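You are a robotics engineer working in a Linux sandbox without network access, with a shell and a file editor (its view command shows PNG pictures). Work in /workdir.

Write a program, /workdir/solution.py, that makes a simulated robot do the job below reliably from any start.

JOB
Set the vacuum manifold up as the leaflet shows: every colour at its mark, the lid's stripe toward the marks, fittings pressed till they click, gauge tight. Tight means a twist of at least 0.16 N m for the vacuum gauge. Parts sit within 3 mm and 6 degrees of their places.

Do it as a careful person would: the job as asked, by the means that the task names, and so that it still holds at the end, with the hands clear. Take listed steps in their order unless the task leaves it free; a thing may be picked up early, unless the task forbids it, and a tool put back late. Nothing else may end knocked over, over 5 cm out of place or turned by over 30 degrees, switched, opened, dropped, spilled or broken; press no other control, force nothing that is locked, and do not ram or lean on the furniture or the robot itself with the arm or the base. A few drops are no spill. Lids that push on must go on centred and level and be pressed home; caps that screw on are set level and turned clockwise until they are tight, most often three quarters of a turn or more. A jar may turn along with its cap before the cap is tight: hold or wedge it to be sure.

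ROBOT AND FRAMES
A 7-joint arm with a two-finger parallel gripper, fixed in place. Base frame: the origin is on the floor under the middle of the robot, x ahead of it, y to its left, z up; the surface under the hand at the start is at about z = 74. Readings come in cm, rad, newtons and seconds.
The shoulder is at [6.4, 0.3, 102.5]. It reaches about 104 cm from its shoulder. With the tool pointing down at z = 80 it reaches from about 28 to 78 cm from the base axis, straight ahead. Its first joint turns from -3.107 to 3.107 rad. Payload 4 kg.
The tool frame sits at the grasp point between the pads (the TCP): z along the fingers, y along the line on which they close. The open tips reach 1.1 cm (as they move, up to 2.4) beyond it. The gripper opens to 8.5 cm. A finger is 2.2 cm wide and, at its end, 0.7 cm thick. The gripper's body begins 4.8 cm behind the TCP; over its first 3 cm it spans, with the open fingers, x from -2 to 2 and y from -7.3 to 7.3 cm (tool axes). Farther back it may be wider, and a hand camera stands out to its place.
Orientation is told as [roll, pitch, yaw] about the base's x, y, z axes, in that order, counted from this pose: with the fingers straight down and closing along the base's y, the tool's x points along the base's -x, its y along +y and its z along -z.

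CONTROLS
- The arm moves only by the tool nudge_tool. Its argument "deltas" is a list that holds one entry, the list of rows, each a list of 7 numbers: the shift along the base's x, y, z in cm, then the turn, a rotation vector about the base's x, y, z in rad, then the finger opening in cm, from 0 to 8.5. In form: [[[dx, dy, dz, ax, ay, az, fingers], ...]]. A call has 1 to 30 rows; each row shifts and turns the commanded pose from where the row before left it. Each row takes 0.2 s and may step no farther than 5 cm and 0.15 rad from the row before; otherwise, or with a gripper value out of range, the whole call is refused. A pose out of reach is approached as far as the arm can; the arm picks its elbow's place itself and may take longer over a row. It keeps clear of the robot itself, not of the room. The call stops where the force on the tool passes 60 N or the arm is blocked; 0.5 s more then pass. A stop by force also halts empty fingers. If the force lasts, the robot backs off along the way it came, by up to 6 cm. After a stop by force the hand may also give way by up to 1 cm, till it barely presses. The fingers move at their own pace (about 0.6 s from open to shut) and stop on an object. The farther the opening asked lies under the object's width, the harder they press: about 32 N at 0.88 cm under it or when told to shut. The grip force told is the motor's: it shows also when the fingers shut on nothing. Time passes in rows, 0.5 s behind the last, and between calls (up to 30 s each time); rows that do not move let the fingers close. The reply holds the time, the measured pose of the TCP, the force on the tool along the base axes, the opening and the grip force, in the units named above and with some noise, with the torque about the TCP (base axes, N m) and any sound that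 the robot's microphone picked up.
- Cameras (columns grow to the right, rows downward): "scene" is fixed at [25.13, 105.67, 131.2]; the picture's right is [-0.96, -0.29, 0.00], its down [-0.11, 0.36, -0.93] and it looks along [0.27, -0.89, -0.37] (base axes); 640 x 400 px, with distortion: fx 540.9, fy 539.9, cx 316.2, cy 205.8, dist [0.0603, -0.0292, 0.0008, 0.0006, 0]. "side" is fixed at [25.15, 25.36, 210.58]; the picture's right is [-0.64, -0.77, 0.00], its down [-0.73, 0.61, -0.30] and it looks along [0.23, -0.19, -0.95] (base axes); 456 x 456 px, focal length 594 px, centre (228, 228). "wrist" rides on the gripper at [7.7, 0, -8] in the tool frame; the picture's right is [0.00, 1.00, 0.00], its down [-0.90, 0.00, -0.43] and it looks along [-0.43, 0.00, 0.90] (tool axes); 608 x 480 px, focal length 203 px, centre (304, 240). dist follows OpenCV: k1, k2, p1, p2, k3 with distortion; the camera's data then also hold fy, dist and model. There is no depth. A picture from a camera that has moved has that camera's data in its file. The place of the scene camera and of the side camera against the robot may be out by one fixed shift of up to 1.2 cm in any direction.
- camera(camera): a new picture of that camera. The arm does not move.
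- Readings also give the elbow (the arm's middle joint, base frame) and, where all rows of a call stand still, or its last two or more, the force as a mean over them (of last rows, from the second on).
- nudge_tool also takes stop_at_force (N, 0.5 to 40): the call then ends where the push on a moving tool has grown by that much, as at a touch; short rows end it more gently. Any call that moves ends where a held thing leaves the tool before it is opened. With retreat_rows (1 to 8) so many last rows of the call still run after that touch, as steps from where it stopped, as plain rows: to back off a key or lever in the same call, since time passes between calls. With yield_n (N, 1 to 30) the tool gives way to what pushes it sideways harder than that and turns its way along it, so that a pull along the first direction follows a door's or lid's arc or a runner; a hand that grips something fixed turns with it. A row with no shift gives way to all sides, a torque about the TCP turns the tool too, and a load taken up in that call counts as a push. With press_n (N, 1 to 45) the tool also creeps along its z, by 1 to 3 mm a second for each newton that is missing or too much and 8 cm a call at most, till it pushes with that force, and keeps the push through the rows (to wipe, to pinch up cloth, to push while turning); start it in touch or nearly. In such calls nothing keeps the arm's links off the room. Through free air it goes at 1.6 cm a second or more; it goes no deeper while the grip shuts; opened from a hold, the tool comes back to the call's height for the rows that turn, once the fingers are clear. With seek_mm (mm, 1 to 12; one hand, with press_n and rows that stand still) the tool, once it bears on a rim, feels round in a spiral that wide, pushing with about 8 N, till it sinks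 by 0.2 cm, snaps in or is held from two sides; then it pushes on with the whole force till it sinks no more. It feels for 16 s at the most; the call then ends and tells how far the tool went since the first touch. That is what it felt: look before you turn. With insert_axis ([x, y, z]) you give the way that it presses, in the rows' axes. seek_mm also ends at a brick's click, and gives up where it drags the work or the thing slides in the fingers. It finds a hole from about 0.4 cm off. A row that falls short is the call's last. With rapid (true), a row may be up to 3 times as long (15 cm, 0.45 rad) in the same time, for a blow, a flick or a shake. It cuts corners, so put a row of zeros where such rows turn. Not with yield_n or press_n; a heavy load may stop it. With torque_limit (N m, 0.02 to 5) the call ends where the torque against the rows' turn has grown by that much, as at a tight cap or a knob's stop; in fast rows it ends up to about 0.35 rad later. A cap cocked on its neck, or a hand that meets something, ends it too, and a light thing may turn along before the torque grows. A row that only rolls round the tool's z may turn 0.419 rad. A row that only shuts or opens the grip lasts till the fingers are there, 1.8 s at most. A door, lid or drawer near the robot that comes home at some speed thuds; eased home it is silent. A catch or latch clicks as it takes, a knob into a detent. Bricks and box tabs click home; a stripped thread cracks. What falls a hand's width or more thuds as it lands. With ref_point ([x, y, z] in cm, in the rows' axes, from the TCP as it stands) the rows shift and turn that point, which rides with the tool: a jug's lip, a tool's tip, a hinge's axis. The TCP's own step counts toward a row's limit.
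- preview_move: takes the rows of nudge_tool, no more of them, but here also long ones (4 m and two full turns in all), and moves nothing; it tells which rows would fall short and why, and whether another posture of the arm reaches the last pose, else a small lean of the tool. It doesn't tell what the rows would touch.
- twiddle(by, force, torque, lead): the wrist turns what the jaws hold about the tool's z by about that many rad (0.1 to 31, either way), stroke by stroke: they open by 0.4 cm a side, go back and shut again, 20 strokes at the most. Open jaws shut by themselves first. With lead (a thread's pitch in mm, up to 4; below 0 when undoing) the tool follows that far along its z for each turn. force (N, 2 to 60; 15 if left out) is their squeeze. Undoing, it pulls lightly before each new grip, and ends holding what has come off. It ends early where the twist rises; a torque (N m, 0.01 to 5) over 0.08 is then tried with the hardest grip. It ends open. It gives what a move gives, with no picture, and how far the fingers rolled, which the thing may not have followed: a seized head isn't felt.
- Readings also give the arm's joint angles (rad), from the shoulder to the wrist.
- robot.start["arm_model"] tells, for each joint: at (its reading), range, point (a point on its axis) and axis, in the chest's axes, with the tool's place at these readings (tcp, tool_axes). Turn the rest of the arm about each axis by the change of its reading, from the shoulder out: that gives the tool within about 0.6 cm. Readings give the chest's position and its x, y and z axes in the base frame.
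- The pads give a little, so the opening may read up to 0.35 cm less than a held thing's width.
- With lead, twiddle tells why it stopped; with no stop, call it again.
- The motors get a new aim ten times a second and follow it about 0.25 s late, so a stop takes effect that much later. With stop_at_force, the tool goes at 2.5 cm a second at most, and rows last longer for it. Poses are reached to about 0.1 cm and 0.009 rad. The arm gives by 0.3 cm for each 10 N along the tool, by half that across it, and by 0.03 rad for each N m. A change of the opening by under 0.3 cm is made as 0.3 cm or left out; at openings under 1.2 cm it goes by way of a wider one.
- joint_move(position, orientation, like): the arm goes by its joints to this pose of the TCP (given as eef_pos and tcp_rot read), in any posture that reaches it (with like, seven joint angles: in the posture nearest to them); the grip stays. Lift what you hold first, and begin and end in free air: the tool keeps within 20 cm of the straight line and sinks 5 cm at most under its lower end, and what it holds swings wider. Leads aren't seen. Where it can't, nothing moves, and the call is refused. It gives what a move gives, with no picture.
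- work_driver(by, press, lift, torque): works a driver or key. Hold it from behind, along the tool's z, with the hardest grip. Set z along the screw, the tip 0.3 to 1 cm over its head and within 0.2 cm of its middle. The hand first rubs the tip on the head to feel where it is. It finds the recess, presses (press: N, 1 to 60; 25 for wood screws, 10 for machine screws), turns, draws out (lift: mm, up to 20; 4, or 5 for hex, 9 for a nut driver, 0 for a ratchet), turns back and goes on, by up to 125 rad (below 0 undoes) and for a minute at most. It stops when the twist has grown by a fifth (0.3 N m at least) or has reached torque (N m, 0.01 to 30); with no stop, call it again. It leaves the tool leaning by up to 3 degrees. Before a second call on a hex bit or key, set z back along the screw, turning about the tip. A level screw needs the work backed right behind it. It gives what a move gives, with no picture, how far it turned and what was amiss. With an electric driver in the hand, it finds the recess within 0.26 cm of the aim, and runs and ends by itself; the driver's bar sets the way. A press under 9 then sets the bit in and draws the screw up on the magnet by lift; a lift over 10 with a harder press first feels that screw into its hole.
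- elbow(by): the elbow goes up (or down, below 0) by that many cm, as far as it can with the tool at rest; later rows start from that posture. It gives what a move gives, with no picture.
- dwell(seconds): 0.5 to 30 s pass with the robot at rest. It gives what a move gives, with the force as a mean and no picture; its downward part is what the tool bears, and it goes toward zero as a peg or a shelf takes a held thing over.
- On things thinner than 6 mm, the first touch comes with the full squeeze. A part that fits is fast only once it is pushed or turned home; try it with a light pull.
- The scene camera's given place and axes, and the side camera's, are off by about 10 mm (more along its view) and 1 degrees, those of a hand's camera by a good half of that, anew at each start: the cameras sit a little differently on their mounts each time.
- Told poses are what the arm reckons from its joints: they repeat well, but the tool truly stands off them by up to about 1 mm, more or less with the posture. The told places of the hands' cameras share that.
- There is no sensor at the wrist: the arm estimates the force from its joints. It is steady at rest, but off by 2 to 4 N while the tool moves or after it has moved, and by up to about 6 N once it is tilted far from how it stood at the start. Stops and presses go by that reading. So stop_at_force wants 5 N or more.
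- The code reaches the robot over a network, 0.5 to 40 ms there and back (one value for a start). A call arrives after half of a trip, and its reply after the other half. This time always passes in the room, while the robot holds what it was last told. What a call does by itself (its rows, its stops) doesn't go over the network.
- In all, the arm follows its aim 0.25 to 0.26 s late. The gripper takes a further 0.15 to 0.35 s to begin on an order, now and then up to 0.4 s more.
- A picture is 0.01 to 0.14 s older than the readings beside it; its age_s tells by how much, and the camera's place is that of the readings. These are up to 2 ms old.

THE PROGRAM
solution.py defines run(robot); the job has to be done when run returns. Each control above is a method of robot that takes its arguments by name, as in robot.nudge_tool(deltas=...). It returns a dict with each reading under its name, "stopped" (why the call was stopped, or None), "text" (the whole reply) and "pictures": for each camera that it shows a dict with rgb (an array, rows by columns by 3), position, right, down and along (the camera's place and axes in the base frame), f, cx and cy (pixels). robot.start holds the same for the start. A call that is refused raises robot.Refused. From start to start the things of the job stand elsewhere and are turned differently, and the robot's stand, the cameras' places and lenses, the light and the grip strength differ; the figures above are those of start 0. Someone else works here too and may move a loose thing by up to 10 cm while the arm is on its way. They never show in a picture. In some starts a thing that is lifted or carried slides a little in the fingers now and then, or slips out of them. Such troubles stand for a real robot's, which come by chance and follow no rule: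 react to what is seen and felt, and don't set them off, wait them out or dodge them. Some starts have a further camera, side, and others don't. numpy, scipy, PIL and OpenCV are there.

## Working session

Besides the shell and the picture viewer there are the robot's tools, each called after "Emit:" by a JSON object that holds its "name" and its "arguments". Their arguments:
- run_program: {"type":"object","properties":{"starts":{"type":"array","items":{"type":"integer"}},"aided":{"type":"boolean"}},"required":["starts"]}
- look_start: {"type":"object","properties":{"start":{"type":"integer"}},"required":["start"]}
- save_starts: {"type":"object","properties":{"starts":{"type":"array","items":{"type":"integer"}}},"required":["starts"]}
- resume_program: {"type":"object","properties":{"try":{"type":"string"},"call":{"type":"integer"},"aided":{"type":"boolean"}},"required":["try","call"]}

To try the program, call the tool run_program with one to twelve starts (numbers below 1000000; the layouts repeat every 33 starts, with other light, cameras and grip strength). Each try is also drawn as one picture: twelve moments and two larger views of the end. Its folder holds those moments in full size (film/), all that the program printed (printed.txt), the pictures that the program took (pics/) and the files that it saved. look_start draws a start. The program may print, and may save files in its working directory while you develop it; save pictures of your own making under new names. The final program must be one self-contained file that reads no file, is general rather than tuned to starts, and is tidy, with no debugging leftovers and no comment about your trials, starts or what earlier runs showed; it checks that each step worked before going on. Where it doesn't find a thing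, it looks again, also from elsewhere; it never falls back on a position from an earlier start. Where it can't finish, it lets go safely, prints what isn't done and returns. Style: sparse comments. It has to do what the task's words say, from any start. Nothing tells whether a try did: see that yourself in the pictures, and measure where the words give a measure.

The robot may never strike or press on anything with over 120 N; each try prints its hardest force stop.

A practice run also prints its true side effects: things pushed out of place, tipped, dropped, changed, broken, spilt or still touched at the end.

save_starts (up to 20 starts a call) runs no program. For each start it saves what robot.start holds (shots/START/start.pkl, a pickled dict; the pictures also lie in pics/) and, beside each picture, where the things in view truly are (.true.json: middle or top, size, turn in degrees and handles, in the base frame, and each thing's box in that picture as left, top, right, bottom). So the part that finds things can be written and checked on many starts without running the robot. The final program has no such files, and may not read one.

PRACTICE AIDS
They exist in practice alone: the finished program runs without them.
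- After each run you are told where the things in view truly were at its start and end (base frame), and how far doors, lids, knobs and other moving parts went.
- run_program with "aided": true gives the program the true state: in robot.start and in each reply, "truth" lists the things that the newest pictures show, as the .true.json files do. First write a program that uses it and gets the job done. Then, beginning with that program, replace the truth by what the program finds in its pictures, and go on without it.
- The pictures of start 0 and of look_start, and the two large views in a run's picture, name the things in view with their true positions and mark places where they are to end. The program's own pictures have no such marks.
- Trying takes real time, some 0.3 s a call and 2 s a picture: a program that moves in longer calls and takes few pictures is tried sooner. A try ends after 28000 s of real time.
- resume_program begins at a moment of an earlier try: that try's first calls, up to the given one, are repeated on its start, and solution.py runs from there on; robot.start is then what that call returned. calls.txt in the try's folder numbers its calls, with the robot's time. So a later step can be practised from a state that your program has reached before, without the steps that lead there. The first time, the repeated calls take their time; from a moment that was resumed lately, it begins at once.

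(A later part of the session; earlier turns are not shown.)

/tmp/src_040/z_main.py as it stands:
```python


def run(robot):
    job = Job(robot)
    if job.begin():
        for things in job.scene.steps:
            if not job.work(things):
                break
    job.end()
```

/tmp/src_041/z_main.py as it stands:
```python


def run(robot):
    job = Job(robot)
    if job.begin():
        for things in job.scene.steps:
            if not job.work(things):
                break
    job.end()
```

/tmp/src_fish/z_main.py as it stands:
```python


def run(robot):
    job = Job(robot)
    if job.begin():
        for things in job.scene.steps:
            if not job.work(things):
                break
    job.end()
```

```bash
cd /workdir/dev; ./mk.sh 123456; wc -l ../solution.py ../src/*.py 2>/dev/null || wc -l src/*.py; cat mk.sh final.sh; ls /workdir | head -80
```

```text
  2599 ../solution.py
    88 ../src/a_head.py
   110 ../src/b_const.py
   293 ../src/c_vision.py
   379 ../src/d_models.py
   196 ../src/e_arm.py
   493 ../src/f_find.py
   465 ../src/g_job.py
   519 ../src/h_steps.py
     9 ../src/z_main.py
  5151 total
#!/bin/bash
# mk.sh UPTO [resume state]
cd /workdir/dev; R=None; [ -n "$2" ] && R="'$(ls /workdir/runs/$2*/state_$3.pkl)'"
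(cat ../src/[a-y]_*.py; echo "UPTO=$1; RESUME=$R"; cat z_dbg.py ${RUN:-z_run.py}) > /workdir/solution.py; python3 -m py_compile /workdir/solution.py
#!/bin/bash
cd /workdir; cat src/[a-y]_*.py src/z_main.py | grep -v '#DBG' | python3 -c "
import sys,re
s=sys.stdin.read()
s=re.sub(r'\n\n+(\n    def )',r'\n\1',s); s=re.sub(r'\n{4,}','\n\n\n',s)
open('${1:-solution.py}','w').write(s.rstrip('\n')+'\n')"
python3 -m py_compile ${1:-solution.py}; wc ${1:-solution.py}
__pycache__
dev
lg.sh
mont.py
pics
pr.sh
runs
shots
sm.sh
solution.py
src
start0
tr.py
v
vp.py
```

Emit:
{"name": "run_program", "arguments": {"starts": [49,47,57,60,62,63,65]}}

```text
start 49: the program ran to its end; ended at 1855 s after 1090 calls; force stops 0; side effects: none; picture: runs/046_start49/film.png
truly, at the start (base frame, cm): manifold tank middle [68.1, -3.9, 79.1], turned -89.0 degrees; collection rack middle [76.9, -41.0, 79.0], turned -133.0 degrees; manifold lid middle [63.7, -36.5, 76.4], turned -90.0 degrees; red collection tube middle [71.7, 29.7, 79.2], turned -90.0 degrees; yellow collection tube middle [71.7, 17.1, 79.2], turned -90.0 degrees; green collection tube middle [71.7, 25.5, 79.2], turned -90.0 degrees; blue collection tube middle [71.7, 33.9, 79.2], turned -90.0 degrees; purple collection tube middle [71.7, 21.3, 79.2], turned -90.0 degrees; red stopcock middle [50.9, 19.7, 75.6], turned 134.0 degrees; red filter column middle [53.4, 33.0, 75.9], turned 12.0 degrees; yellow stopcock middle [68.5, 32.4, 75.6], turned 169.0 degrees; yellow filter column middle [59.5, 22.2, 75.9], turned -11.0 degrees; green stopcock middle [68.2, 17.9, 75.6], turned 11.0 degrees; green filter column middle [68.6, 39.4, 75.2], turned 32.0 degrees; blanking plug middle [51.2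, -20.4, 74.6], turned 0.0 degrees; blue stopcock middle [58.5, 30.6, 75.6], turned 151.0 degrees
truly, at the end (base frame, cm): manifold tank middle [68.1, -3.9, 79.1], turned -89.0 degrees; collection rack middle [68.4, -0.7, 79.3], turned -88.0 degrees; manifold lid middle [68.3, -0.8, 84.9], turned -89.0 degrees; red collection tube middle [68.2, 7.4, 79.5], turned -44.0 degrees; yellow collection tube middle [68.2, 4.3, 79.5], turned 47.0 degrees; green collection tube middle [68.3, 0.9, 79.5], turned 1.0 degrees; blue collection tube middle [68.5, -5.6, 79.5], turned -74.0 degrees; purple collection tube middle [68.6, -9.0, 79.5], turned 46.0 degrees; red stopcock middle [67.8, 7.5, 87.1], turned -87.0 degrees; red filter column middle [68.1, 7.5, 91.4], turned -133.0 degrees; yellow stopcock middle [67.9, 4.2, 87.1], turned -89.0 degrees; yellow filter column middle [68.2, 4.2, 91.4], turned -155.0 degrees; green stopcock middle [67.9, 0.9, 87.1], turned -89.0 degrees; green filter column middle [68.2, 0.9, 91.4], turned -122.0 degrees; blanking plug middle [68.3, -2.4, 86.7], turned -170.0 degrees; blue stopcock middle [68.1, -5.7, 87.1], turned -90.0 degrees
The manifold is set up.

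start 47: the program ran to its end; ended at 1893 s after 1154 calls; force stops 0; side effects: none; picture: runs/046_start47/film.png
truly, at the start (base frame, cm): manifold tank middle [61.9, -4.7, 79.1], turned -92.0 degrees; collection rack middle [69.5, -32.7, 78.7], turned 165.0 degrees; manifold lid middle [51.4, -35.1, 76.4], turned -92.0 degrees; red collection tube middle [61.7, 29.7, 79.2], turned -90.0 degrees; yellow collection tube middle [61.7, 17.1, 79.2], turned -90.0 degrees; green collection tube middle [61.7, 25.5, 79.2], turned -90.0 degrees; blue collection tube middle [61.7, 33.9, 79.2], turned -90.0 degrees; purple collection tube middle [61.7, 21.3, 79.2], turned -90.0 degrees; red stopcock middle [35.9, 30.2, 74.5], turned 167.0 degrees; red filter column middle [38.9, 22.8, 75.2], turned -159.0 degrees; yellow stopcock middle [59.6, 40.3, 74.6], turned -69.0 degrees; yellow filter column middle [49.2, 28.2, 75.9], turned -48.0 degrees; green stopcock middle [39.4, 26.8, 74.8], turned 176.0 degrees; green filter column middle [57.5, 20.1, 75.9], turned 174.0 degrees; blanking plug middle [49.9, -9.7, 74.6], turned 132.0 degrees; blue stopcock middle [56.4, 41.2, 74.5], turned -116.0 degrees
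truly, at the end (base frame, cm): manifold tank middle [61.9, -4.7, 79.1], turned -92.0 degrees; collection rack middle [62.3, -1.4, 79.3], turned 88.0 degrees; manifold lid middle [62.3, -1.6, 84.9], turned -92.0 degrees; red collection tube middle [62.6, 6.8, 79.5], turned -137.0 degrees; yellow collection tube middle [62.4, 3.5, 79.5], turned -97.0 degrees; green collection tube middle [62.3, 0.3, 79.5], turned 177.0 degrees; blue collection tube middle [62.1, -6.3, 79.5], turned 88.0 degrees; purple collection tube middle [61.9, -9.7, 79.5], turned 133.0 degrees; red stopcock middle [62.3, 6.7, 87.1], turned -92.0 degrees; red filter column middle [62.6, 6.7, 91.4], turned -164.0 degrees; yellow stopcock middle [62.1, 3.4, 87.1], turned -90.0 degrees; yellow filter column middle [62.4, 3.4, 91.4], turned 94.0 degrees; green stopcock middle [62.0, 0.1, 87.1], turned -92.0 degrees; green filter column middle [62.3, 0.1, 91.4], turned -120.0 degrees; blanking plug middle [62.2, -3.2, 86.7], turned -161.0 degrees; blue stopcock middle [61.8, -6.5, 87.1], turned -91.0 degrees
The manifold is set up.

start 57: the program ran to its end; ended at 1904 s after 1170 calls; force stops 0; side effects: none; picture: runs/046_start57/film.png
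truly, at the start (base frame, cm): manifold tank middle [59.5, -5.3, 79.1], turned -95.0 degrees; collection rack middle [71.4, -41.9, 78.9], turned 174.0 degrees; manifold lid middle [56.0, -36.5, 76.4], turned -91.0 degrees; red collection tube middle [61.7, 29.7, 79.2], turned -90.0 degrees; yellow collection tube middle [61.7, 17.1, 79.2], turned -90.0 degrees; green collection tube middle [61.7, 25.5, 79.2], turned -90.0 degrees; blue collection tube middle [61.7, 33.9, 79.2], turned -90.0 degrees; purple collection tube middle [61.7, 21.3, 79.2], turned -90.0 degrees; red stopcock middle [42.2, 24.2, 75.6], turned 48.0 degrees; red filter column middle [57.4, 25.6, 75.9], turned -139.0 degrees; yellow stopcock middle [49.1, 23.7, 75.6], turned -58.0 degrees; yellow filter column middle [38.8, 33.0, 75.3], turned -134.0 degrees; green stopcock middle [59.1, 29.7, 75.9], turned -27.0 degrees; green filter column middle [53.7, 21.3, 78.9], turned -90.0 degrees; blanking plug middle [49.1, -14.3, 74.6], turned 31.0 degrees; blue stopcock middle [43.0, 28.0, 75.6], turned 40.0 degrees
truly, at the end (base frame, cm): manifold tank middle [59.4, -5.3, 79.1], turned -95.0 degrees; collection rack middle [60.2, -2.2, 79.3], turned -95.0 degrees; manifold lid middle [60.0, -2.2, 84.9], turned -95.0 degrees; red collection tube middle [60.9, 6.0, 79.5], turned 114.0 degrees; yellow collection tube middle [60.6, 2.7, 79.5], turned -125.0 degrees; green collection tube middle [60.3, -0.5, 79.5], turned -5.0 degrees; blue collection tube middle [59.8, -7.2, 79.5], turned 100.0 degrees; purple collection tube middle [59.4, -10.4, 79.5], turned -50.0 degrees; red stopcock middle [60.4, 6.0, 87.1], turned -95.0 degrees; red filter column middle [60.7, 6.0, 91.4], turned 49.0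 degrees; yellow stopcock middle [60.1, 2.7, 87.1], turned -92.0 degrees; yellow filter column middle [60.4, 2.7, 91.4], turned -153.0 degrees; green stopcock middle [59.8, -0.5, 87.1], turned -98.0 degrees; green filter column middle [60.1, -0.6, 91.4], turned 56.0 degrees; blanking plug middle [59.8, -3.9, 86.7], turned -172.0 degrees; blue stopcock middle [59.2, -7.1, 87.1], turned -96.0 degrees
The manifold is set up.

start 60: the program ran to its end; ended at 1951 s after 1181 calls; force stops 0; side effects: none; picture: runs/046_start60/film.png
truly, at the start (base frame, cm): manifold tank middle [71.0, -5.6, 79.1], turned -85.0 degrees; collection rack middle [76.9, -40.3, 79.0], turned -88.0 degrees; manifold lid middle [67.9, -40.6, 76.4], turned -88.0 degrees; red collection tube middle [71.7, 29.7, 79.2], turned -90.0 degrees; yellow collection tube middle [71.7, 17.1, 79.2], turned -90.0 degrees; green collection tube middle [71.7, 25.5, 79.2], turned -90.0 degrees; blue collection tube middle [71.7, 33.9, 79.2], turned -90.0 degrees; purple collection tube middle [71.7, 21.3, 79.2], turned -90.0 degrees; red stopcock middle [55.4, 17.1, 77.1], turned -90.0 degrees; red filter column middle [49.1, 20.6, 75.5], turned 128.0 degrees; yellow stopcock middle [68.0, 22.9, 75.6], turned 135.0 degrees; yellow filter column middle [60.1, 32.5, 75.9], turned -4.0 degrees; green stopcock middle [58.4, 19.5, 75.6], turned 177.0 degrees; green filter column middle [67.1, 33.6, 75.9], turned 158.0 degrees; blanking plug middle [48.5, -21.1, 74.6], turned -53.0 degrees; blue stopcock middle [48.3, 29.4, 74.5], turned 144.0 degrees
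truly, at the end (base frame, cm): manifold tank middle [71.0, -5.6, 79.1], turned -85.0 degrees; collection rack middle [71.2, -2.3, 79.3], turned -85.0 degrees; manifold lid middle [71.0, -2.4, 84.9], turned -85.0 degrees; red collection tube middle [70.5, 6.0, 79.5], turned -40.0 degrees; yellow collection tube middle [70.8, 2.6, 79.5], turned -56.0 degrees; green collection tube middle [71.0, -0.7, 79.5], turned -175.0 degrees; blue collection tube middle [71.7, -7.2, 79.5], turned -56.0 degrees; purple collection tube middle [72.0, -10.6, 79.5], turned 140.0 degrees; red stopcock middle [70.0, 5.8, 87.1], turned -85.0 degrees; red filter column middle [70.3, 5.8, 91.4], turned -1.0 degrees; yellow stopcock middle [70.3, 2.5, 87.1], turned -86.0 degrees; yellow filter column middle [70.6, 2.5, 91.4], turned -40.0 degrees; green stopcock middle [70.6, -0.8, 87.1], turned -85.0 degrees; green filter column middle [70.9, -0.8, 91.4], turned -22.0 degrees; blanking plug middle [71.2, -4.0, 86.7], turned -175.0 degrees; blue stopcock middle [71.1, -7.4, 87.1], turned -86.0 degrees
The manifold is set up.

start 62: the program ran to its end; ended at 2044 s after 1221 calls; force stops 0; side effects: none; picture: runs/046_start62/film.png
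truly, at the start (base frame, cm): manifold tank middle [54.4, -14.9, 79.1], turned -88.0 degrees; collection rack middle [58.0, -46.3, 79.0], turned -82.0 degrees; manifold lid middle [47.4, -47.6, 76.4], turned -86.0 degrees; red collection tube middle [56.6, 19.7, 79.2], turned -92.0 degrees; yellow collection tube middle [56.1, 7.1, 79.2], turned -92.0 degrees; green collection tube middle [56.4, 15.5, 79.2], turned -92.0 degrees; blue collection tube middle [56.8, 23.9, 79.2], turned -92.0 degrees; purple collection tube middle [56.3, 11.3, 79.2], turned -92.0 degrees; red stopcock middle [43.9, 18.5, 75.6], turned 58.0 degrees; red filter column middle [36.3, 26.2, 75.8], turned 136.0 degrees; yellow stopcock middle [34.5, 9.8, 74.8], turned 169.0 degrees; yellow filter column middle [52.8, 25.6, 75.8], turned -35.0 degrees; green stopcock middle [51.7, 18.7, 75.6], turned 103.0 degrees; green filter column middle [51.9, 12.7, 75.9], turned 150.0 degrees; blanking plug middle [41.5, -30.3, 74.6], turned -69.0 degrees; blue stopcock middle [36.9, 18.0, 75.6], turned -77.0 degrees
truly, at the end (base frame, cm): manifold tank middle [54.4, -14.9, 79.1], turned -88.0 degrees; collection rack middle [54.6, -11.6, 79.3], turned 92.0 degrees; manifold lid middle [54.6, -11.7, 84.9], turned -88.0 degrees; red collection tube middle [54.3, -3.4, 79.5], turned -43.0 degrees; yellow collection tube middle [54.4, -6.6, 79.5], turned 47.0 degrees; green collection tube middle [54.5, -10.0, 79.5], turned 2.0 degrees; blue collection tube middle [54.8, -16.5, 79.5], turned 107.0 degrees; purple collection tube middle [55.0, -19.9, 79.5], turned -43.0 degrees; red stopcock middle [53.9, -3.4, 87.1], turned -86.0 degrees; red filter column middle [54.2, -3.4, 91.4], turned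 -174.0 degrees; yellow stopcock middle [54.1, -6.7, 87.1], turned -88.0 degrees; yellow filter column middle [54.4, -6.7, 91.4], turned 47.0 degrees; green stopcock middle [54.2, -10.0, 87.1], turned -89.0 degrees; green filter column middle [54.5, -10.0, 91.4], turned 77.0 degrees; blanking plug middle [54.6, -13.3, 86.7], turned -140.0 degrees; blue stopcock middle [54.4, -16.6, 87.1], turned -88.0 degrees
The manifold is set up.

start 63: the program ran to its end; ended at 1865 s after 1147 calls; force stops 0; side effects: none; picture: runs/046_start63/film.png
truly, at the start (base frame, cm): manifold tank middle [61.9, -5.6, 79.1], turned -96.0 degrees; collection rack middle [66.3, -40.7, 79.0], turned -126.0 degrees; manifold lid middle [53.7, -38.2, 76.4], turned -93.0 degrees; red collection tube middle [60.5, 30.4, 79.2], turned -85.0 degrees; yellow collection tube middle [61.5, 17.8, 79.2], turned -85.0 degrees; green collection tube middle [60.8, 26.2, 79.2], turned -85.0 degrees; blue collection tube middle [60.1, 34.5, 79.2], turned -85.0 degrees; purple collection tube middle [61.2, 22.0, 79.2], turned -85.0 degrees; red stopcock middle [50.8, 20.9, 75.7], turned 5.0 degrees; red filter column middle [48.8, 33.5, 75.9], turned 172.0 degrees; yellow stopcock middle [39.3, 31.2, 75.6], turned 78.0 degrees; yellow filter column middle [46.7, 35.3, 75.8], turned 166.0 degrees; green stopcock middle [55.4, 32.4, 75.6], turned 119.0 degrees; green filter column middle [41.8, 35.5, 75.8], turned 149.0 degrees; blanking plug middle [49.0, -29.0, 75.7], turned -100.0 degrees; blue stopcock middle [38.5, 26.3, 74.5], turned -175.0 degrees
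truly, at the end (base frame, cm): manifold tank middle [61.9, -5.6, 79.1], turned -96.0 degrees; collection rack middle [62.6, -2.5, 79.3], turned -96.0 degrees; manifold lid middle [62.5, -2.4, 84.9], turned -96.0 degrees; red collection tube middle [63.6, 5.7, 79.5], turned 129.0 degrees; yellow collection tube middle [63.2, 2.5, 79.5], turned 113.0 degrees; green collection tube middle [62.9, -0.8, 79.5], turned 146.0 degrees; blue collection tube middle [62.1, -7.3, 79.5], turned 114.0 degrees; purple collection tube middle [61.7, -10.7, 79.5], turned 39.0 degrees; red stopcock middle [63.1, 5.8, 87.1], turned -97.0 degrees; red filter column middle [63.4, 5.8, 91.4], turned -108.0 degrees; yellow stopcock middle [62.7, 2.5, 87.1], turned -98.0 degrees; yellow filter column middle [63.0, 2.5, 91.4], turned 160.0 degrees; green stopcock middle [62.4, -0.8, 87.1], turned -96.0 degrees; green filter column middle [62.7, -0.8, 91.4], turned 154.0 degrees; blanking plug middle [62.3, -4.1, 86.7], turned -159.0 degrees; blue stopcock middle [61.7, -7.3, 87.1], turned -97.0 degrees
The manifold is set up.

start 65: the program ran to its end; ended at 2174 s after 1277 calls; force stops 0; side effects: none; picture: runs/046_start65/film.png
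truly, at the start (base frame, cm): manifold tank middle [68.0, -15.2, 79.1], turned -87.0 degrees; collection rack middle [80.5, -48.2, 78.7], turned -19.0 degrees; manifold lid middle [62.1, -50.4, 76.4], turned -86.0 degrees; red collection tube middle [71.7, 19.7, 79.2], turned -90.0 degrees; yellow collection tube middle [71.7, 7.1, 79.2], turned -90.0 degrees; green collection tube middle [71.7, 15.5, 79.2], turned -90.0 degrees; blue collection tube middle [71.7, 23.9, 79.2], turned -90.0 degrees; purple collection tube middle [71.7, 11.3, 79.2], turned -90.0 degrees; red stopcock middle [51.7, 10.8, 75.6], turned -179.0 degrees; red filter column middle [61.1, 6.8, 75.9], turned 5.0 degrees; yellow stopcock middle [52.6, 16.7, 75.6], turned 88.0 degrees; yellow filter column middle [64.0, 29.1, 74.8], turned 96.0 degrees; green stopcock middle [47.8, 19.6, 74.6], turned 64.0 degrees; green filter column middle [59.4, 21.9, 75.9], turned 151.0 degrees; blanking plug middle [59.2, -22.4, 74.6], turned -89.0 degrees; blue stopcock middle [59.4, 25.8, 75.6], turned 149.0 degrees
truly, at the end (base frame, cm): manifold tank middle [68.0, -15.2, 79.1], turned -88.0 degrees; collection rack middle [68.3, -11.9, 79.3], turned 93.0 degrees; manifold lid middle [68.1, -11.9, 84.9], turned -88.0 degrees; red collection tube middle [67.8, -3.8, 79.5], turned -133.0 degrees; yellow collection tube middle [68.1, -7.1, 79.5], turned -132.0 degrees; green collection tube middle [68.1, -10.3, 79.5], turned -178.0 degrees; blue collection tube middle [68.5, -16.9, 79.5], turned 108.0 degrees; purple collection tube middle [68.7, -20.1, 79.5], turned 138.0 degrees; red stopcock middle [67.5, -3.7, 87.1], turned -86.0 degrees; red filter column middle [67.7, -3.7, 91.4], turned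 -12.0 degrees; yellow stopcock middle [67.6, -7.0, 87.1], turned -87.0 degrees; yellow filter column middle [67.9, -7.0, 91.4], turned 68.0 degrees; green stopcock middle [67.7, -10.3, 87.1], turned -88.0 degrees; green filter column middle [68.0, -10.3, 91.4], turned 62.0 degrees; blanking plug middle [68.2, -13.6, 86.7], turned -172.0 degrees; blue stopcock middle [68.0, -16.9, 87.1], turned -88.0 degrees
The manifold is set up.
```

```bash
cp -r /workdir/src /tmp/src_046; cd /workdir; ./sm.sh 046; cat src/a_head.py src/b_const.py src/c_vision.py
```

```text
046_start47: S 158 missing [] +gauge !it has been moved +rack +redT +yT +gT +bT +pT +lid ~snap +redS ~snap +gS ~snap +bS ~thud !the held thing left the tool ~snap +plug ~snap +pS ~snap +yS ~snap +pC ~snap +redC ~snap +yC !the held thing left the tool ~snap +gC ~snap +bC MARK end real 1738  [1738s]
046_start49: S 152 missing ['gauge'] +gauge +rack +redT +yT +gT +bT +pT +lid ~snap +redS ~snap +bS ~snap +pS ~snap +plug ~snap +yS ~snap +gS ~snap +yC ~snap +bC ~snap +pC ~snap +redC ~snap +gC MARK end real 1632  [1632s]
046_start57: S 151 missing [] +gauge +rack +redT +yT +gT +bT +pT +lid !the grip is not right ~snap +plug ~snap +redS ~snap +yS !the grip is not right ~snap +bS ~snap +gS ~snap +pS ~snap +gC ~snap +pC ~snap +yC ~snap +bC !the force on the tool changed by as much as was asked ~snap +redC MARK end real 1688  [1688s]
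046_start60: S 155 missing [] +gauge +rack +redT +yT +gT +bT +pT +lid ~snap +redS ~snap +plug ~snap +yS ~snap +gS ~snap +bS ~snap +pS ~snap +pC ~snap +redC ~snap +bC ~snap +yC ~snap +gC MARK end real 1733  [1733s]
046_start62: S 144 missing [] +gauge +rack +redT +yT +gT +bT +pT +lid ~snap +gS ~snap +plug ~snap +redS ~snap +yS ~snap +bS ~snap +pS ~snap +redC ~snap +pC ~snap +yC ~snap +gC ~snap +bC MARK end real 1890  [1890s]
046_start63: S 161 missing [] !no way to the rest pose +gauge +rack +redT +yT +gT +bT +pT +lid ~snap +pS ~snap +plug ~snap +redS ~snap +yS ~snap +gS ~snap +bS ~snap +pC ~snap +gC ~snap +yC ~snap +bC ~snap +redC MARK end real 1769  [1769s]
046_start65: S 148 missing ['gauge'] +gauge +rack +redT +yT +gT +bT +pT +lid ~snap +redS ~snap +gS ~snap +bS !the fingers met something ~snap +yS ~snap +pS 3x!the fingers met something ~snap +plug ~snap +yC ~snap +gC ~snap +redC ~snap +pC ~snap +bC MARK end real 2010  [2010s]
"""Sets up the vacuum manifold: gauge, rack, tubes, lid, stopcocks and plug, filter columns."""
import re
from collections import Counter
from contextlib import suppress
from copy import copy
from functools import lru_cache, reduce
from itertools import combinations, islice, product

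import cv2
import numpy as np
from scipy.optimize import least_squares
from scipy.spatial import ConvexHull
from scipy.spatial.transform import Rotation

PI = np.pi
X, Y, Z = np.eye(3)
DOWN = np.diag([-1.0, 1.0, -1.0])
deg = np.radians


def unit(v):
    v = np.asarray(v, float)
    return v / np.linalg.norm(v)


def turn(w):
    return cv2.Rodrigues(np.asarray(w, float))[0]


def rotvec(R):
    return Rotation.from_matrix(R).as_rotvec()


def wrap(a):
    return (a + PI) % (2 * PI) - PI


def heading(v):
    return np.arctan2(v[1], v[0])


def level(angle):
    return np.array([np.cos(angle), np.sin(angle), 0.0])


def between(a, b):
    return np.arccos(np.clip(unit(a) @ unit(b), -1, 1))


def align(a, b):
    """The shortest rotation that takes direction a to direction b."""
    c = np.cross(a, b)
    n = np.linalg.norm(c)
    return turn(c / n * between(a, b)) if n > 1e-9 else np.eye(3)


class Pose:
    def __init__(self, p=(0, 0, 0), R=np.eye(3)):
        self.p, self.R = np.array(p, float), np.array(R, float)

    def __call__(self, points):
        return np.asarray(points, float) @ self.R.T + self.p

    def __mul__(self, other):
        return Pose(self(other.p), self.R @ other.R)

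    def __add__(self, shift):
        return Pose(self.p + shift, self.R)

    def inv(self):
        return Pose(-self.p @ self.R, self.R.T)

    def moved(self, twist):
        """Shifted by twist[:3] and turned about its origin by twist[3:], both in the outer axes."""
        return Pose(self.p + twist[:3], turn(twist[3:]) @ self.R)

    def twist_to(self, other):
        return np.r_[other.p - self.p, rotvec(other.R @ self.R.T)]

    @property
    def yaw(self):
        return heading(self.R[:, 0])


def flat(p, yaw=0.0):
    return Pose(p, turn(Z * yaw))


# ---------------------------------------------------------------- the hand (tool frame, cm)

TABLE = 74.0
GIVE = 0.2  # floors count as this much lower, so that a finger may come nearer to them than to other things


def ring(radius, z, x=0.0, y=0.0, n=20):
    a = np.arange(n) * 2 * PI / n
    radius *= 1 + (PI / n) ** 2 / 3
    return np.c_[x + radius * np.cos(a), y + radius * np.sin(a), np.full(n, z)]


def corners(lo, hi):
    return np.unique([[x, y, z] for x in (lo[0], hi[0]) for y in (lo[1], hi[1]) for z in (lo[2], hi[2])], axis=0)


def lattice(*axes):
    return np.stack(np.meshgrid(*axes, indexing="ij"), -1)


def finger_tip(opening):
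    return np.sqrt(5.749 ** 2 - (opening / 2 - 0.57) ** 2) - 3.3


def finger_solids(opening):
    """Convex pieces that cover the fingers and the palm."""
    w, tip = opening / 2, finger_tip(opening)
    half = [corners((-1.1, w, tip - 3.75), (1.1, w + 0.7, tip)),
            corners((-0.75, w + 0.7, tip - 3.75), (0.75, w + 1.33, tip - 0.55)),
            np.r_[corners((-1.4, w + 0.2, tip - 4.9), (1.4, w + 1.6, tip - 3.6)), corners((-1.4, w + 2.0, tip - 5.7), (1.4, w + 3.1, tip - 4.5))],
            np.r_[corners((-1.95, w + 0.1, tip - 5.0), (1.95, w + 1.4, tip - 3.85)), corners((-1.95, 0.7, -8.3), (1.95, 1.9, -7.2))],
            np.r_[corners((-1.2, w + 1.9, tip - 5.7), (1.2, w + 3.2, tip - 4.5)), corners((-1.2, 3.0, -9.0), (1.2, w / 2 + 5.2, -7.0))]]
    palm = np.r_[corners((-1.9, -1.9, -4.8), (1.9, 1.9, -4.8)), corners((-3.2, -4.0, -9), (3.2, 4.0, -7.8))]
    return half + [solid * (1, -1, 1) for solid in half] + [palm]


WRIST_SOLIDS = [np.r_[ring(4.0, -8.5, n=12), ring(4.6, -15, n=12), ring(4.6, -35, n=12)],
                corners((6.0, -2.2, -11.5), (10.2, 2.2, -7.0)), corners((3, -1.5, -13), (9, 1.5, -10)),
                corners((3, -4.8, -17.5), (8.3, 4.8, -13.7)), corners((-5.7, -2, -14.2), (-3, 2, -10.8))]


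def skin(solid, spacing):
    """Points spread over the surface of a convex solid."""
    points = []
    for a, b, c in solid[ConvexHull(solid).simplices]:
        n = int(max(np.linalg.norm(b - a), np.linalg.norm(c - a), np.linalg.norm(c - b)) / spacing * 2) + 1
        i, j = np.nonzero(np.add.outer(np.arange(n + 1), np.arange(n + 1)) <= n)
        points.append(a + np.outer(i / n, b - a) + np.outer(j / n, c - a))
    points = np.concatenate([solid] + points)
    return np.r_[solid, points[np.unique(np.round(points / spacing), axis=0, return_index=True)[1]]]


@lru_cache(None)
def hand_points(opening):
    """Points on the finger ends, and points on the rest of the hand."""
    solids = finger_solids(opening)
    ends = [solids[k] for k in (0, 1, 5, 6)]
    rest = [solids[k] for k in (2, 3, 4, 7, 8, 9, 10)] + WRIST_SOLIDS
    return np.concatenate([skin(s, 0.4) for s in ends]), np.concatenate([skin(s, 1.0 if s[:, 2].min() > -12 else 1.8) for s in rest])


class Box:
    def __init__(self, pose, lo, hi):
        self.pose, self.half = pose * Pose(np.add(lo, hi) / 2), np.abs(np.subtract(hi, lo)) / 2
        reach = np.abs(self.pose.R) @ self.half
        self.lo, self.hi = self.pose.p - reach, self.pose.p + reach

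    def outside(self, local):
        return np.abs(local) - self.half

    def distance(self, points):
        d = self.outside((points - self.pose.p) @ self.pose.R)
        return np.sqrt(np.maximum(d, 0) ** 2 @ np.ones(d.shape[-1])) + np.minimum(reduce(np.maximum, d.T).T, 0)

    def hides(self, points, eye):
        o = (eye - self.pose.p) @ self.pose.R
        d = (points - eye) @ self.pose.R + 1e-9
        a, b = (-self.half - o) / d, (self.half - o) / d
        near, far = reduce(np.maximum, np.minimum(a, b).T).T, reduce(np.minimum, np.maximum(a, b).T).T
        return (near < far) & (near < 0.985) & (far > 0)


class Rod(Box):
    def __init__(self, pose, z0, z1, radius):
        super().__init__(pose, (-radius, -radius, z0), (radius, radius, z1))

    def outside(self, local):
        return np.stack([np.hypot(local[..., 0], local[..., 1]), np.abs(local[..., 2])], -1) - self.half[1:]


class Obstacles:
    def __init__(self, solids, floor=TABLE - GIVE):
        self.solids, self.floor = solids, floor
        self.lo, self.hi = (np.reshape([getattr(s, end) for s in solids], (-1, 3)) for end in ("lo", "hi"))

    def gap(self, points, cap=1.5):
        """How far the points keep from the table and the solids, up to the cap."""
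        gap = min(cap, points[:, 2].min() - self.floor)
        for k in np.nonzero(((self.lo < points.max(0) + cap) & (self.hi > points.min(0) - cap)).all(1))[0]:
            near = points[points[:, 2] < self.hi[k, 2] + cap]
            near = near[((near > self.lo[k] - cap) & (near < self.hi[k] + cap)).all(1)]
            if len(near):
                gap = min(gap, self.solids[k].distance(near).min())
        return gap

    def hand_gap(self, pose, opening, cap=1.5):
        ends, rest = hand_points(round(opening, 1))
        return min(self.gap(pose(ends), cap), self.gap(pose(rest), cap + 0.25) - 0.25)


# ---------------------------------------------------------------- pictures and model fitting

TABLE_RGB = np.array([0.62, 0.68, 0.66], np.float32)
HUES = {"red": (5, 13), "orange": (24, 11), "brass": (40, 16), "yellow": (51, 15), "green": (128, 24), "blue": (217, 17), "purple": (282, 30)}
CLIP = 0.975
MOUNT = Pose((7.7, 0, -8), Rotation.from_matrix([[0, -0.9029, -0.4299], [1, 0, 0], [0, -0.4299, 0.9029]]).as_matrix())


def ramp(x, lo, hi):
    return np.clip((x - lo) / (hi - lo), 0, 1)


class Lens:
    """What is learnt about the wrist camera: where it sits on the tool, how its told place differs from the arm's, and the table's colour."""

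    def __init__(self):
        self.mount, self.table, self.gain, self.burnt, self.offsets = MOUNT, None, 1.0, False, []

    def learn_colour(self, view, raw):
        x, y = np.meshgrid(np.arange(45.0, 85), np.arange(-50.0, 60))
        uv, depth = view.project(np.c_[x.ravel(), y.ravel(), np.full(x.size, TABLE)])
        c = look_up(raw, uv[(depth > 0) & view.open_at(uv)])
        c = c[c.mean(1) > 0.4 * np.percentile(c.mean(1), 90)]
        self.burnt = np.mean(c[:, 1] > CLIP) > 0.25
        if self.burnt:
            c = np.r_[c[(c.max(1) < CLIP) & (c[:, 1] > 0.75) & (c[:, 0] < 0.975 * c[:, 1])], [TABLE_RGB]]
        else:
            c = c[c[:, 2] / c[:, 0] > np.median(c[:, 2] / c[:, 0])]
        chroma = c / c[:, 1:2]
        centre = np.median(chroma, 0)
        for _ in range(5):
            centre = np.median(chroma[np.abs(chroma - centre).max(1) < 0.04], 0)
        self.table = centre.astype(np.float32)

    def mend(self, raw):
        """Gives overexposed patches a colour again: the table's if they border on it, or else a warm white."""
        table = (raw / self.table).max(2, keepdims=True) * self.table
        alike = np.abs(np.minimum(table, 1) - raw).max(2) < 0.03

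        def bordering(mask, share):
            count, labels = cv2.connectedComponents(mask, connectivity=4)
            beside = cv2.dilate(labels.astype(np.float32), np.ones((3, 3), np.uint8)).astype(int) * (labels == 0)
            touching, rim = (np.bincount(patches.ravel(), minlength=count) for patches in (beside * alike, beside))
            return (touching > share * rim)[labels]

        burnt = (alike & (raw.max(2) > CLIP)).astype(np.uint8)
        wide = cv2.morphologyEx(burnt, cv2.MORPH_OPEN, cv2.getStructuringElement(cv2.MORPH_ELLIPSE, (51, 51)))
        bare = bordering(burnt, 0.1) & ((wide > 0) | bordering(burnt - wide, 0.3))
        return np.where(burnt[..., None], np.where(bare[..., None], table, raw * np.float32((1.06, 1.01, 0.95))), raw)

    def balance(self, raw):
        rgb = (self.mend(raw) if self.burnt else raw) * (TABLE_RGB / TABLE_RGB[1] / self.table)
        c = cv2.resize(rgb, None, fx=0.25, fy=0.25, interpolation=cv2.INTER_AREA).reshape(-1, 3)
        c = c[c[:, 1] > 0.3]
        table = np.abs(c / c[:, 1:2] - TABLE_RGB / TABLE_RGB[1]).max(1) < 0.03
        if table.sum() > 300:
            self.gain = float(TABLE_RGB[1] / np.median(c[table, 1]))
        return rgb * self.gain


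def look_up(image, uv):
    grid = np.asarray(uv, np.float32).reshape(-1, 2)
    n = len(grid)
    grid = grid[None] if 0 < n < 30000 else np.concatenate([grid, np.zeros((1024 - n % 1024, 2), np.float32)]).reshape(-1, 1024, 2)
    out = cv2.remap(image, grid, None, cv2.INTER_LINEAR, borderMode=cv2.BORDER_REPLICATE)
    return out.reshape(-1, *image.shape[2:])[:n].reshape(np.shape(uv)[:-1] + image.shape[2:])


class View:
    def __init__(self, picture, opening, lens):
        told = Pose(picture["position"], Rotation.from_matrix(np.c_[picture["right"], picture["down"], picture["along"]]).as_matrix())
        self.tool, self.lens, self.opening = told * MOUNT.inv(), lens, opening
        self.f, self.centre = picture["f"], np.array([picture["cx"], picture["cy"]]) - 0.5
        self.rgb, self.maps, self.placed = np.asarray(picture["rgb"], np.float32) / 255, {}, (None, None, None)
        self.draw_gripper()
        if lens.table is None:
            lens.learn_colour(self, self.rgb)
        self.rgb = cv2.GaussianBlur(lens.balance(self.rgb), (0, 0), 0.6)

    @property
    def eye(self):
        if self.placed[:2] != (self.tool, self.lens.mount):
            self.placed = self.tool, self.lens.mount, self.tool * self.lens.mount
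        return self.placed[2]

    def project(self, points, eye=None):
        eye = eye or self.eye
        q = (np.asarray(points, float) - eye.p) @ eye.R
        return q[..., :2] / np.maximum(q[..., 2:], 0.2) * self.f + self.centre, q[..., 2]

    def rays(self, uv):
        uv = np.asarray(uv, float)
        return np.concatenate([(uv - self.centre) / self.f, np.ones(uv.shape[:-1] + (1,))], -1) @ self.eye.R.T

    def on_plane(self, uv, z):
        ray, o = self.rays(uv), self.eye.p
        return o + ray * (z - o[2]) / np.minimum(ray[..., 2:], -0.02)

    def draw_gripper(self):
        mask = np.ones(self.rgb.shape[:2], np.uint8)
        for solid in finger_solids(self.opening):
            uv = self.project(self.tool(solid))[0]
            cv2.fillConvexPoly(mask, cv2.convexHull(np.clip(uv, -3000, 3000).astype(np.int32)), 0)
        mask = cv2.erode(mask, np.ones((5, 5), np.uint8))
        mask[:3], mask[-3:], mask[:, :3], mask[:, -3:] = 0, 0, 0, 0
        self.free = mask

    def open_at(self, uv):
        return look_up(self.free, uv) > 0

    def sees(self, points, blockers=()):
        uv, depth = self.project(points)
        ok = (depth > 1) & self.open_at(uv)
        for box in blockers:
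            ok &= ~box.hides(points, self.eye.p)
        return ok

    def match(self, kind, uv):
        return look_up(self.share(kind), uv) * np.float32(1 / 255)

    def share(self, kind):
        """How well each pixel matches a kind of surface, from 0 to 255."""
        if kind not in self.maps:
            h, s, v = cv2.split(cv2.cvtColor(self.rgb, cv2.COLOR_RGB2HSV))
            if kind in HUES:
                hue, width = (30, 15) if kind == "orange" and self.lens.burnt else HUES[kind]
                off = np.abs((h - hue + 180) % 360 - 180)
                floor = {"yellow": 0.33, "orange": 0.33, "brass": 0.42, "purple": 0.12}.get(kind, 0.24)
                m = ramp(off, width + 5, width - 3) * ramp(s, floor, floor + 0.2) * ramp(v, 0.08, 0.16)
            elif kind == "pale":
                warm = ramp((self.rgb[..., 0] - self.rgb[..., 2]) / (v + 0.05), -0.01, 0.05)
                m = np.maximum(warm * ramp(v, 0.46, 0.6), ramp(v, 0.73, 0.79)) * ramp(s, 0.42, 0.3)
            elif kind == "table":
                off = self.rgb / (self.rgb[..., 1:2] + 0.01) - TABLE_RGB / TABLE_RGB[1]
                m = ramp(np.abs(off).max(2), 0.11, 0.06) * ramp(off[..., 0] - off[..., 2], 0.13, 0.08) * ramp(v, 0.3, 0.4) * ramp(v, 0.86, 0.8)
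            elif kind == "grey":
                m = ramp(v, 0.24, 0.3) * ramp(v, 0.6, 0.53) * ramp(s, 0.18, 0.12) * (1 - self.share("table") / 255)
            elif kind == "dark":
                v = v / np.maximum(cv2.blur(v, (81, 81)) / 0.62, 1)
                m = ramp(v, 0.34, 0.22) * ramp(s * v, 0.14, 0.08)
            else:
                m = np.ones_like(v)
            self.maps[kind] = (m * 255).astype(np.uint8)
        return self.maps[kind]


class Shape:
    """A convex piece of a model: a solid, or a patch on one that shows from the side its normal points to."""

    def __init__(self, points, kind, normal=None, on=None, weight=1.0):
        self.points, self.kind, self.normal, self.on, self.weight = np.array(points, float), kind, normal, on, weight
        self.centre = self.points.mean(0)


def drum(kind, z0, z1, r0, r1=None, x=0.0, **more):
    return Shape(np.r_[ring(r0, z0, x), ring(r1 or r0, z1, x)], kind, **more)


def outline(model, pose, view, spacing=2.0, blockers=()):
    """Points on the visible edges of a model, with their picture normals and the shape each belongs to."""
    eye = view.eye
    local = pose.inv()(eye.p)
    drawn = []
    for k, shape in enumerate(model):
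        if shape.normal is not None and unit(local - shape.centre) @ shape.normal < 0.12:
            continue
        uv, depth = view.project(pose(shape.points), eye)
        if depth.min() < 1:
            continue
        order = cv2.convexHull(uv.astype(np.float32), returnPoints=False).ravel()
        if len(order) < 3:
            continue
        a = uv[order]
        side = np.roll(a, -1, 0) - a
        length = np.linalg.norm(side, axis=1) + 1e-9
        normal = np.c_[side[:, 1], -side[:, 0]] / length[:, None]
        base = shape if shape.on is None else model[shape.on]
        far = np.linalg.norm(base.centre - local) - (shape.on is not None) * 1e-3 * (k + 1)
        drawn.append((far, k, order, a, normal, length, depth[order]))
    out = []
    for far, k, order, a, normal, length, depth in drawn:
        shape = model[k]
        if shape.weight == 0:
            continue
        ends = np.cumsum(length)
        n = int(np.clip(ends[-1] / spacing, 8, 140))
        s = (np.arange(n) + 0.5) * ends[-1] / n
        i = np.searchsorted(ends, s)
        j = (i + 1) % len(a)
        t = 1 - (ends[i] - s) / length[i]
        uv = a[i] + (a[j] - a[i]) * t[:, None]
        t = (t * depth[i] / (t * depth[i] + (1 - t) * depth[j]))[:, None]
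        points = shape.points[order[i]] * (1 - t) + shape.points[order[j]] * t
        keep = np.ones(n, bool)
        for far2, k2, _, a2, normal2, _, _ in drawn:
            if k2 != k and (far2 < far or model[k2].kind == shape.kind):
                if model[k2].on == k or shape.on == k2:
                    continue
                reach = ((uv + 0.5 * normal[i]) @ normal2.T - (a2 * normal2).sum(1)).max(1)
                keep &= reach > (1.0 if far2 < far else 0.0)
        out.append((points[keep], uv[keep], normal[i][keep], np.full(keep.sum(), k)))
    if not out:
        return np.zeros((0, 3)), np.zeros((0, 2)), np.zeros((0, 2)), np.zeros(0, int)
    out = [np.concatenate(column) for column in zip(*out)]
    keep = view.sees(pose(out[0]), blockers)
    return tuple(column[keep] for column in out)


def find_edges(model, view, uv, normal, owner, reach):
    """For each outline point, the offset along its normal to the best edge, and that edge's strength."""
    steps = np.arange(-reach - 2, reach + 2.01, 0.5)
    line = uv[:, None] + steps[None, :, None] * normal[:, None]
    rgb = look_up(view.rgb, line)
    slope = rgb[:, 2:] - rgb[:, :-2]
    size = np.linalg.norm(slope, axis=2) / (0.25 + (rgb[:, 2:] + rgb[:, :-2]).mean(2) / 2)
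    size = size[:, 3:-3]
    rise = (rgb[:, 8:] - rgb[:, :-8]).mean(2)
    match = np.ones_like(size)
    kinds = np.array([shape.kind for shape in model])[owner]
    for kind in set(kinds):
        rows = kinds == kind
        if kind in ("darker", "lighter"):
            match[rows] = rise[rows] * (1 if kind == "darker" else -1) > 0
        elif kind != "any":
            share = view.match(kind, line[rows])
            inner, outer = share[:, :-8], share[:, 8:]
            match[rows] = inner * (1 - outer * (1.0 if kind in HUES else 0.6))
            if kind == "dark":
                match[rows] *= rise[rows] > 0
            elif kind == "pale":
                match[rows] = 0.35 + 0.65 * match[rows]
    steps = steps[4:-4]
    peak = np.zeros(size.shape, bool)
    peak[:, 1:-1] = (size[:, 1:-1] >= size[:, :-2]) & (size[:, 1:-1] > size[:, 2:])
    strength = np.tanh(size / 0.12) * match * peak
    best = np.argmax((strength + 0.1 * size * (strength > 0.2)) * np.exp(-0.5 * (steps / reach) ** 2), 1).clip(1, len(steps) - 2)
    rows = np.arange(len(uv))
    a, b, c = size[rows, best - 1], size[rows, best], size[rows, best + 1]
    return steps[best] + 0.5 * np.clip(0.5 * (a - c) / np.minimum(a - 2 * b + c, -1e-6), -1, 1), strength[rows, best]


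class Fit:
    """A model's pose, the share of its outline that lies on picture edges, and how much outline was seen."""

    def __init__(self, pose, score, count, x=np.zeros(7)):
        self.pose, self.score, self.edges, self.count, self.x = pose, score, score, count, x


def fit(model, place, sigma, views, reaches=(4, 3, 2, 1.5), blockers=(), spacing=2.0, play=1e-3, swell=1e-3):
    """Fits the parameters x of place(x) -> Pose, each held near 0 by its sigma, to the edges in the views.
    Each picture may be shifted by about `play` pixels, as the cameras' places are not exact, and blur may widen outlines by about `swell`."""
    n, sigma = len(sigma), np.r_[sigma, np.full(2 * len(views), play), swell]
    x = np.zeros(len(sigma))
    weights = np.array([shape.weight for shape in model])
    for reach in reaches:
        pose = place(x[:n])
        shifted = [place(x[:n] + d * 1e-4) for d in np.eye(n)]
        J, offset, strength, weight = [], [], [], []
        for k, view in enumerate(views):
            points, uv, normal, owner = outline(model, pose, view, spacing, blockers)
            if not len(uv):
                continue
            own = slice(n + 2 * k, n + 2 * k + 2)
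            o, s = find_edges(model, view, uv + x[own] + x[-1] * normal, normal, owner, reach)
            base = view.project(pose(points))[0]
            rows = np.zeros((len(uv), len(x)))
            rows[:, -1] = 1
            rows[:, :n], rows[:, own] = np.stack([((view.project(q(points))[0] - base) * normal).sum(1) * 1e4 for q in shifted], 1), normal
            J.append(rows), offset.append(o), strength.append(s), weight.append(weights[owner])
        if not J:
            return Fit(pose, 0.0, 0)
        J, offset, strength, weight = (np.concatenate(c) for c in (J, offset, strength, weight))
        step = np.zeros(len(x))
        for scale in (reach, reach / 2, reach / 3):
            w = weight * strength / (1 + ((offset - J @ step) / scale) ** 2) ** 2 * 0.5
            H = J.T @ (J * w[:, None]) + np.diag(sigma ** -2)
            step = np.linalg.solve(H, J.T @ (w * offset) - x / sigma ** 2)
        x = x + step
    near = np.exp(-0.5 * ((offset - J @ step) / 0.8) ** 2)
    return Fit(place(x[:n]), float((weight * strength * near).sum() / weight.sum()), len(offset), x)


def fit_flat(model, pose, views, shift=1.0, rise=0.01, spin=0.1, **more):
    return fit(model, pose.moved, [shift, shift, rise, 1e-4, 1e-4, spin], views, **more)


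def fit_free(model, pose, views, pivot, shift=0.6, tilt=0.3, spin=0.3, **more):
    """Fits all six freedoms, in the model's own axes and about its point `pivot`."""
    before, after = pose * Pose(pivot), Pose(-np.asarray(pivot, float))
    return fit(model, lambda x: before * Pose(x[:3], turn(x[3:])) * after, [shift] * 3 + [tilt, tilt, spin], views, **more)
```

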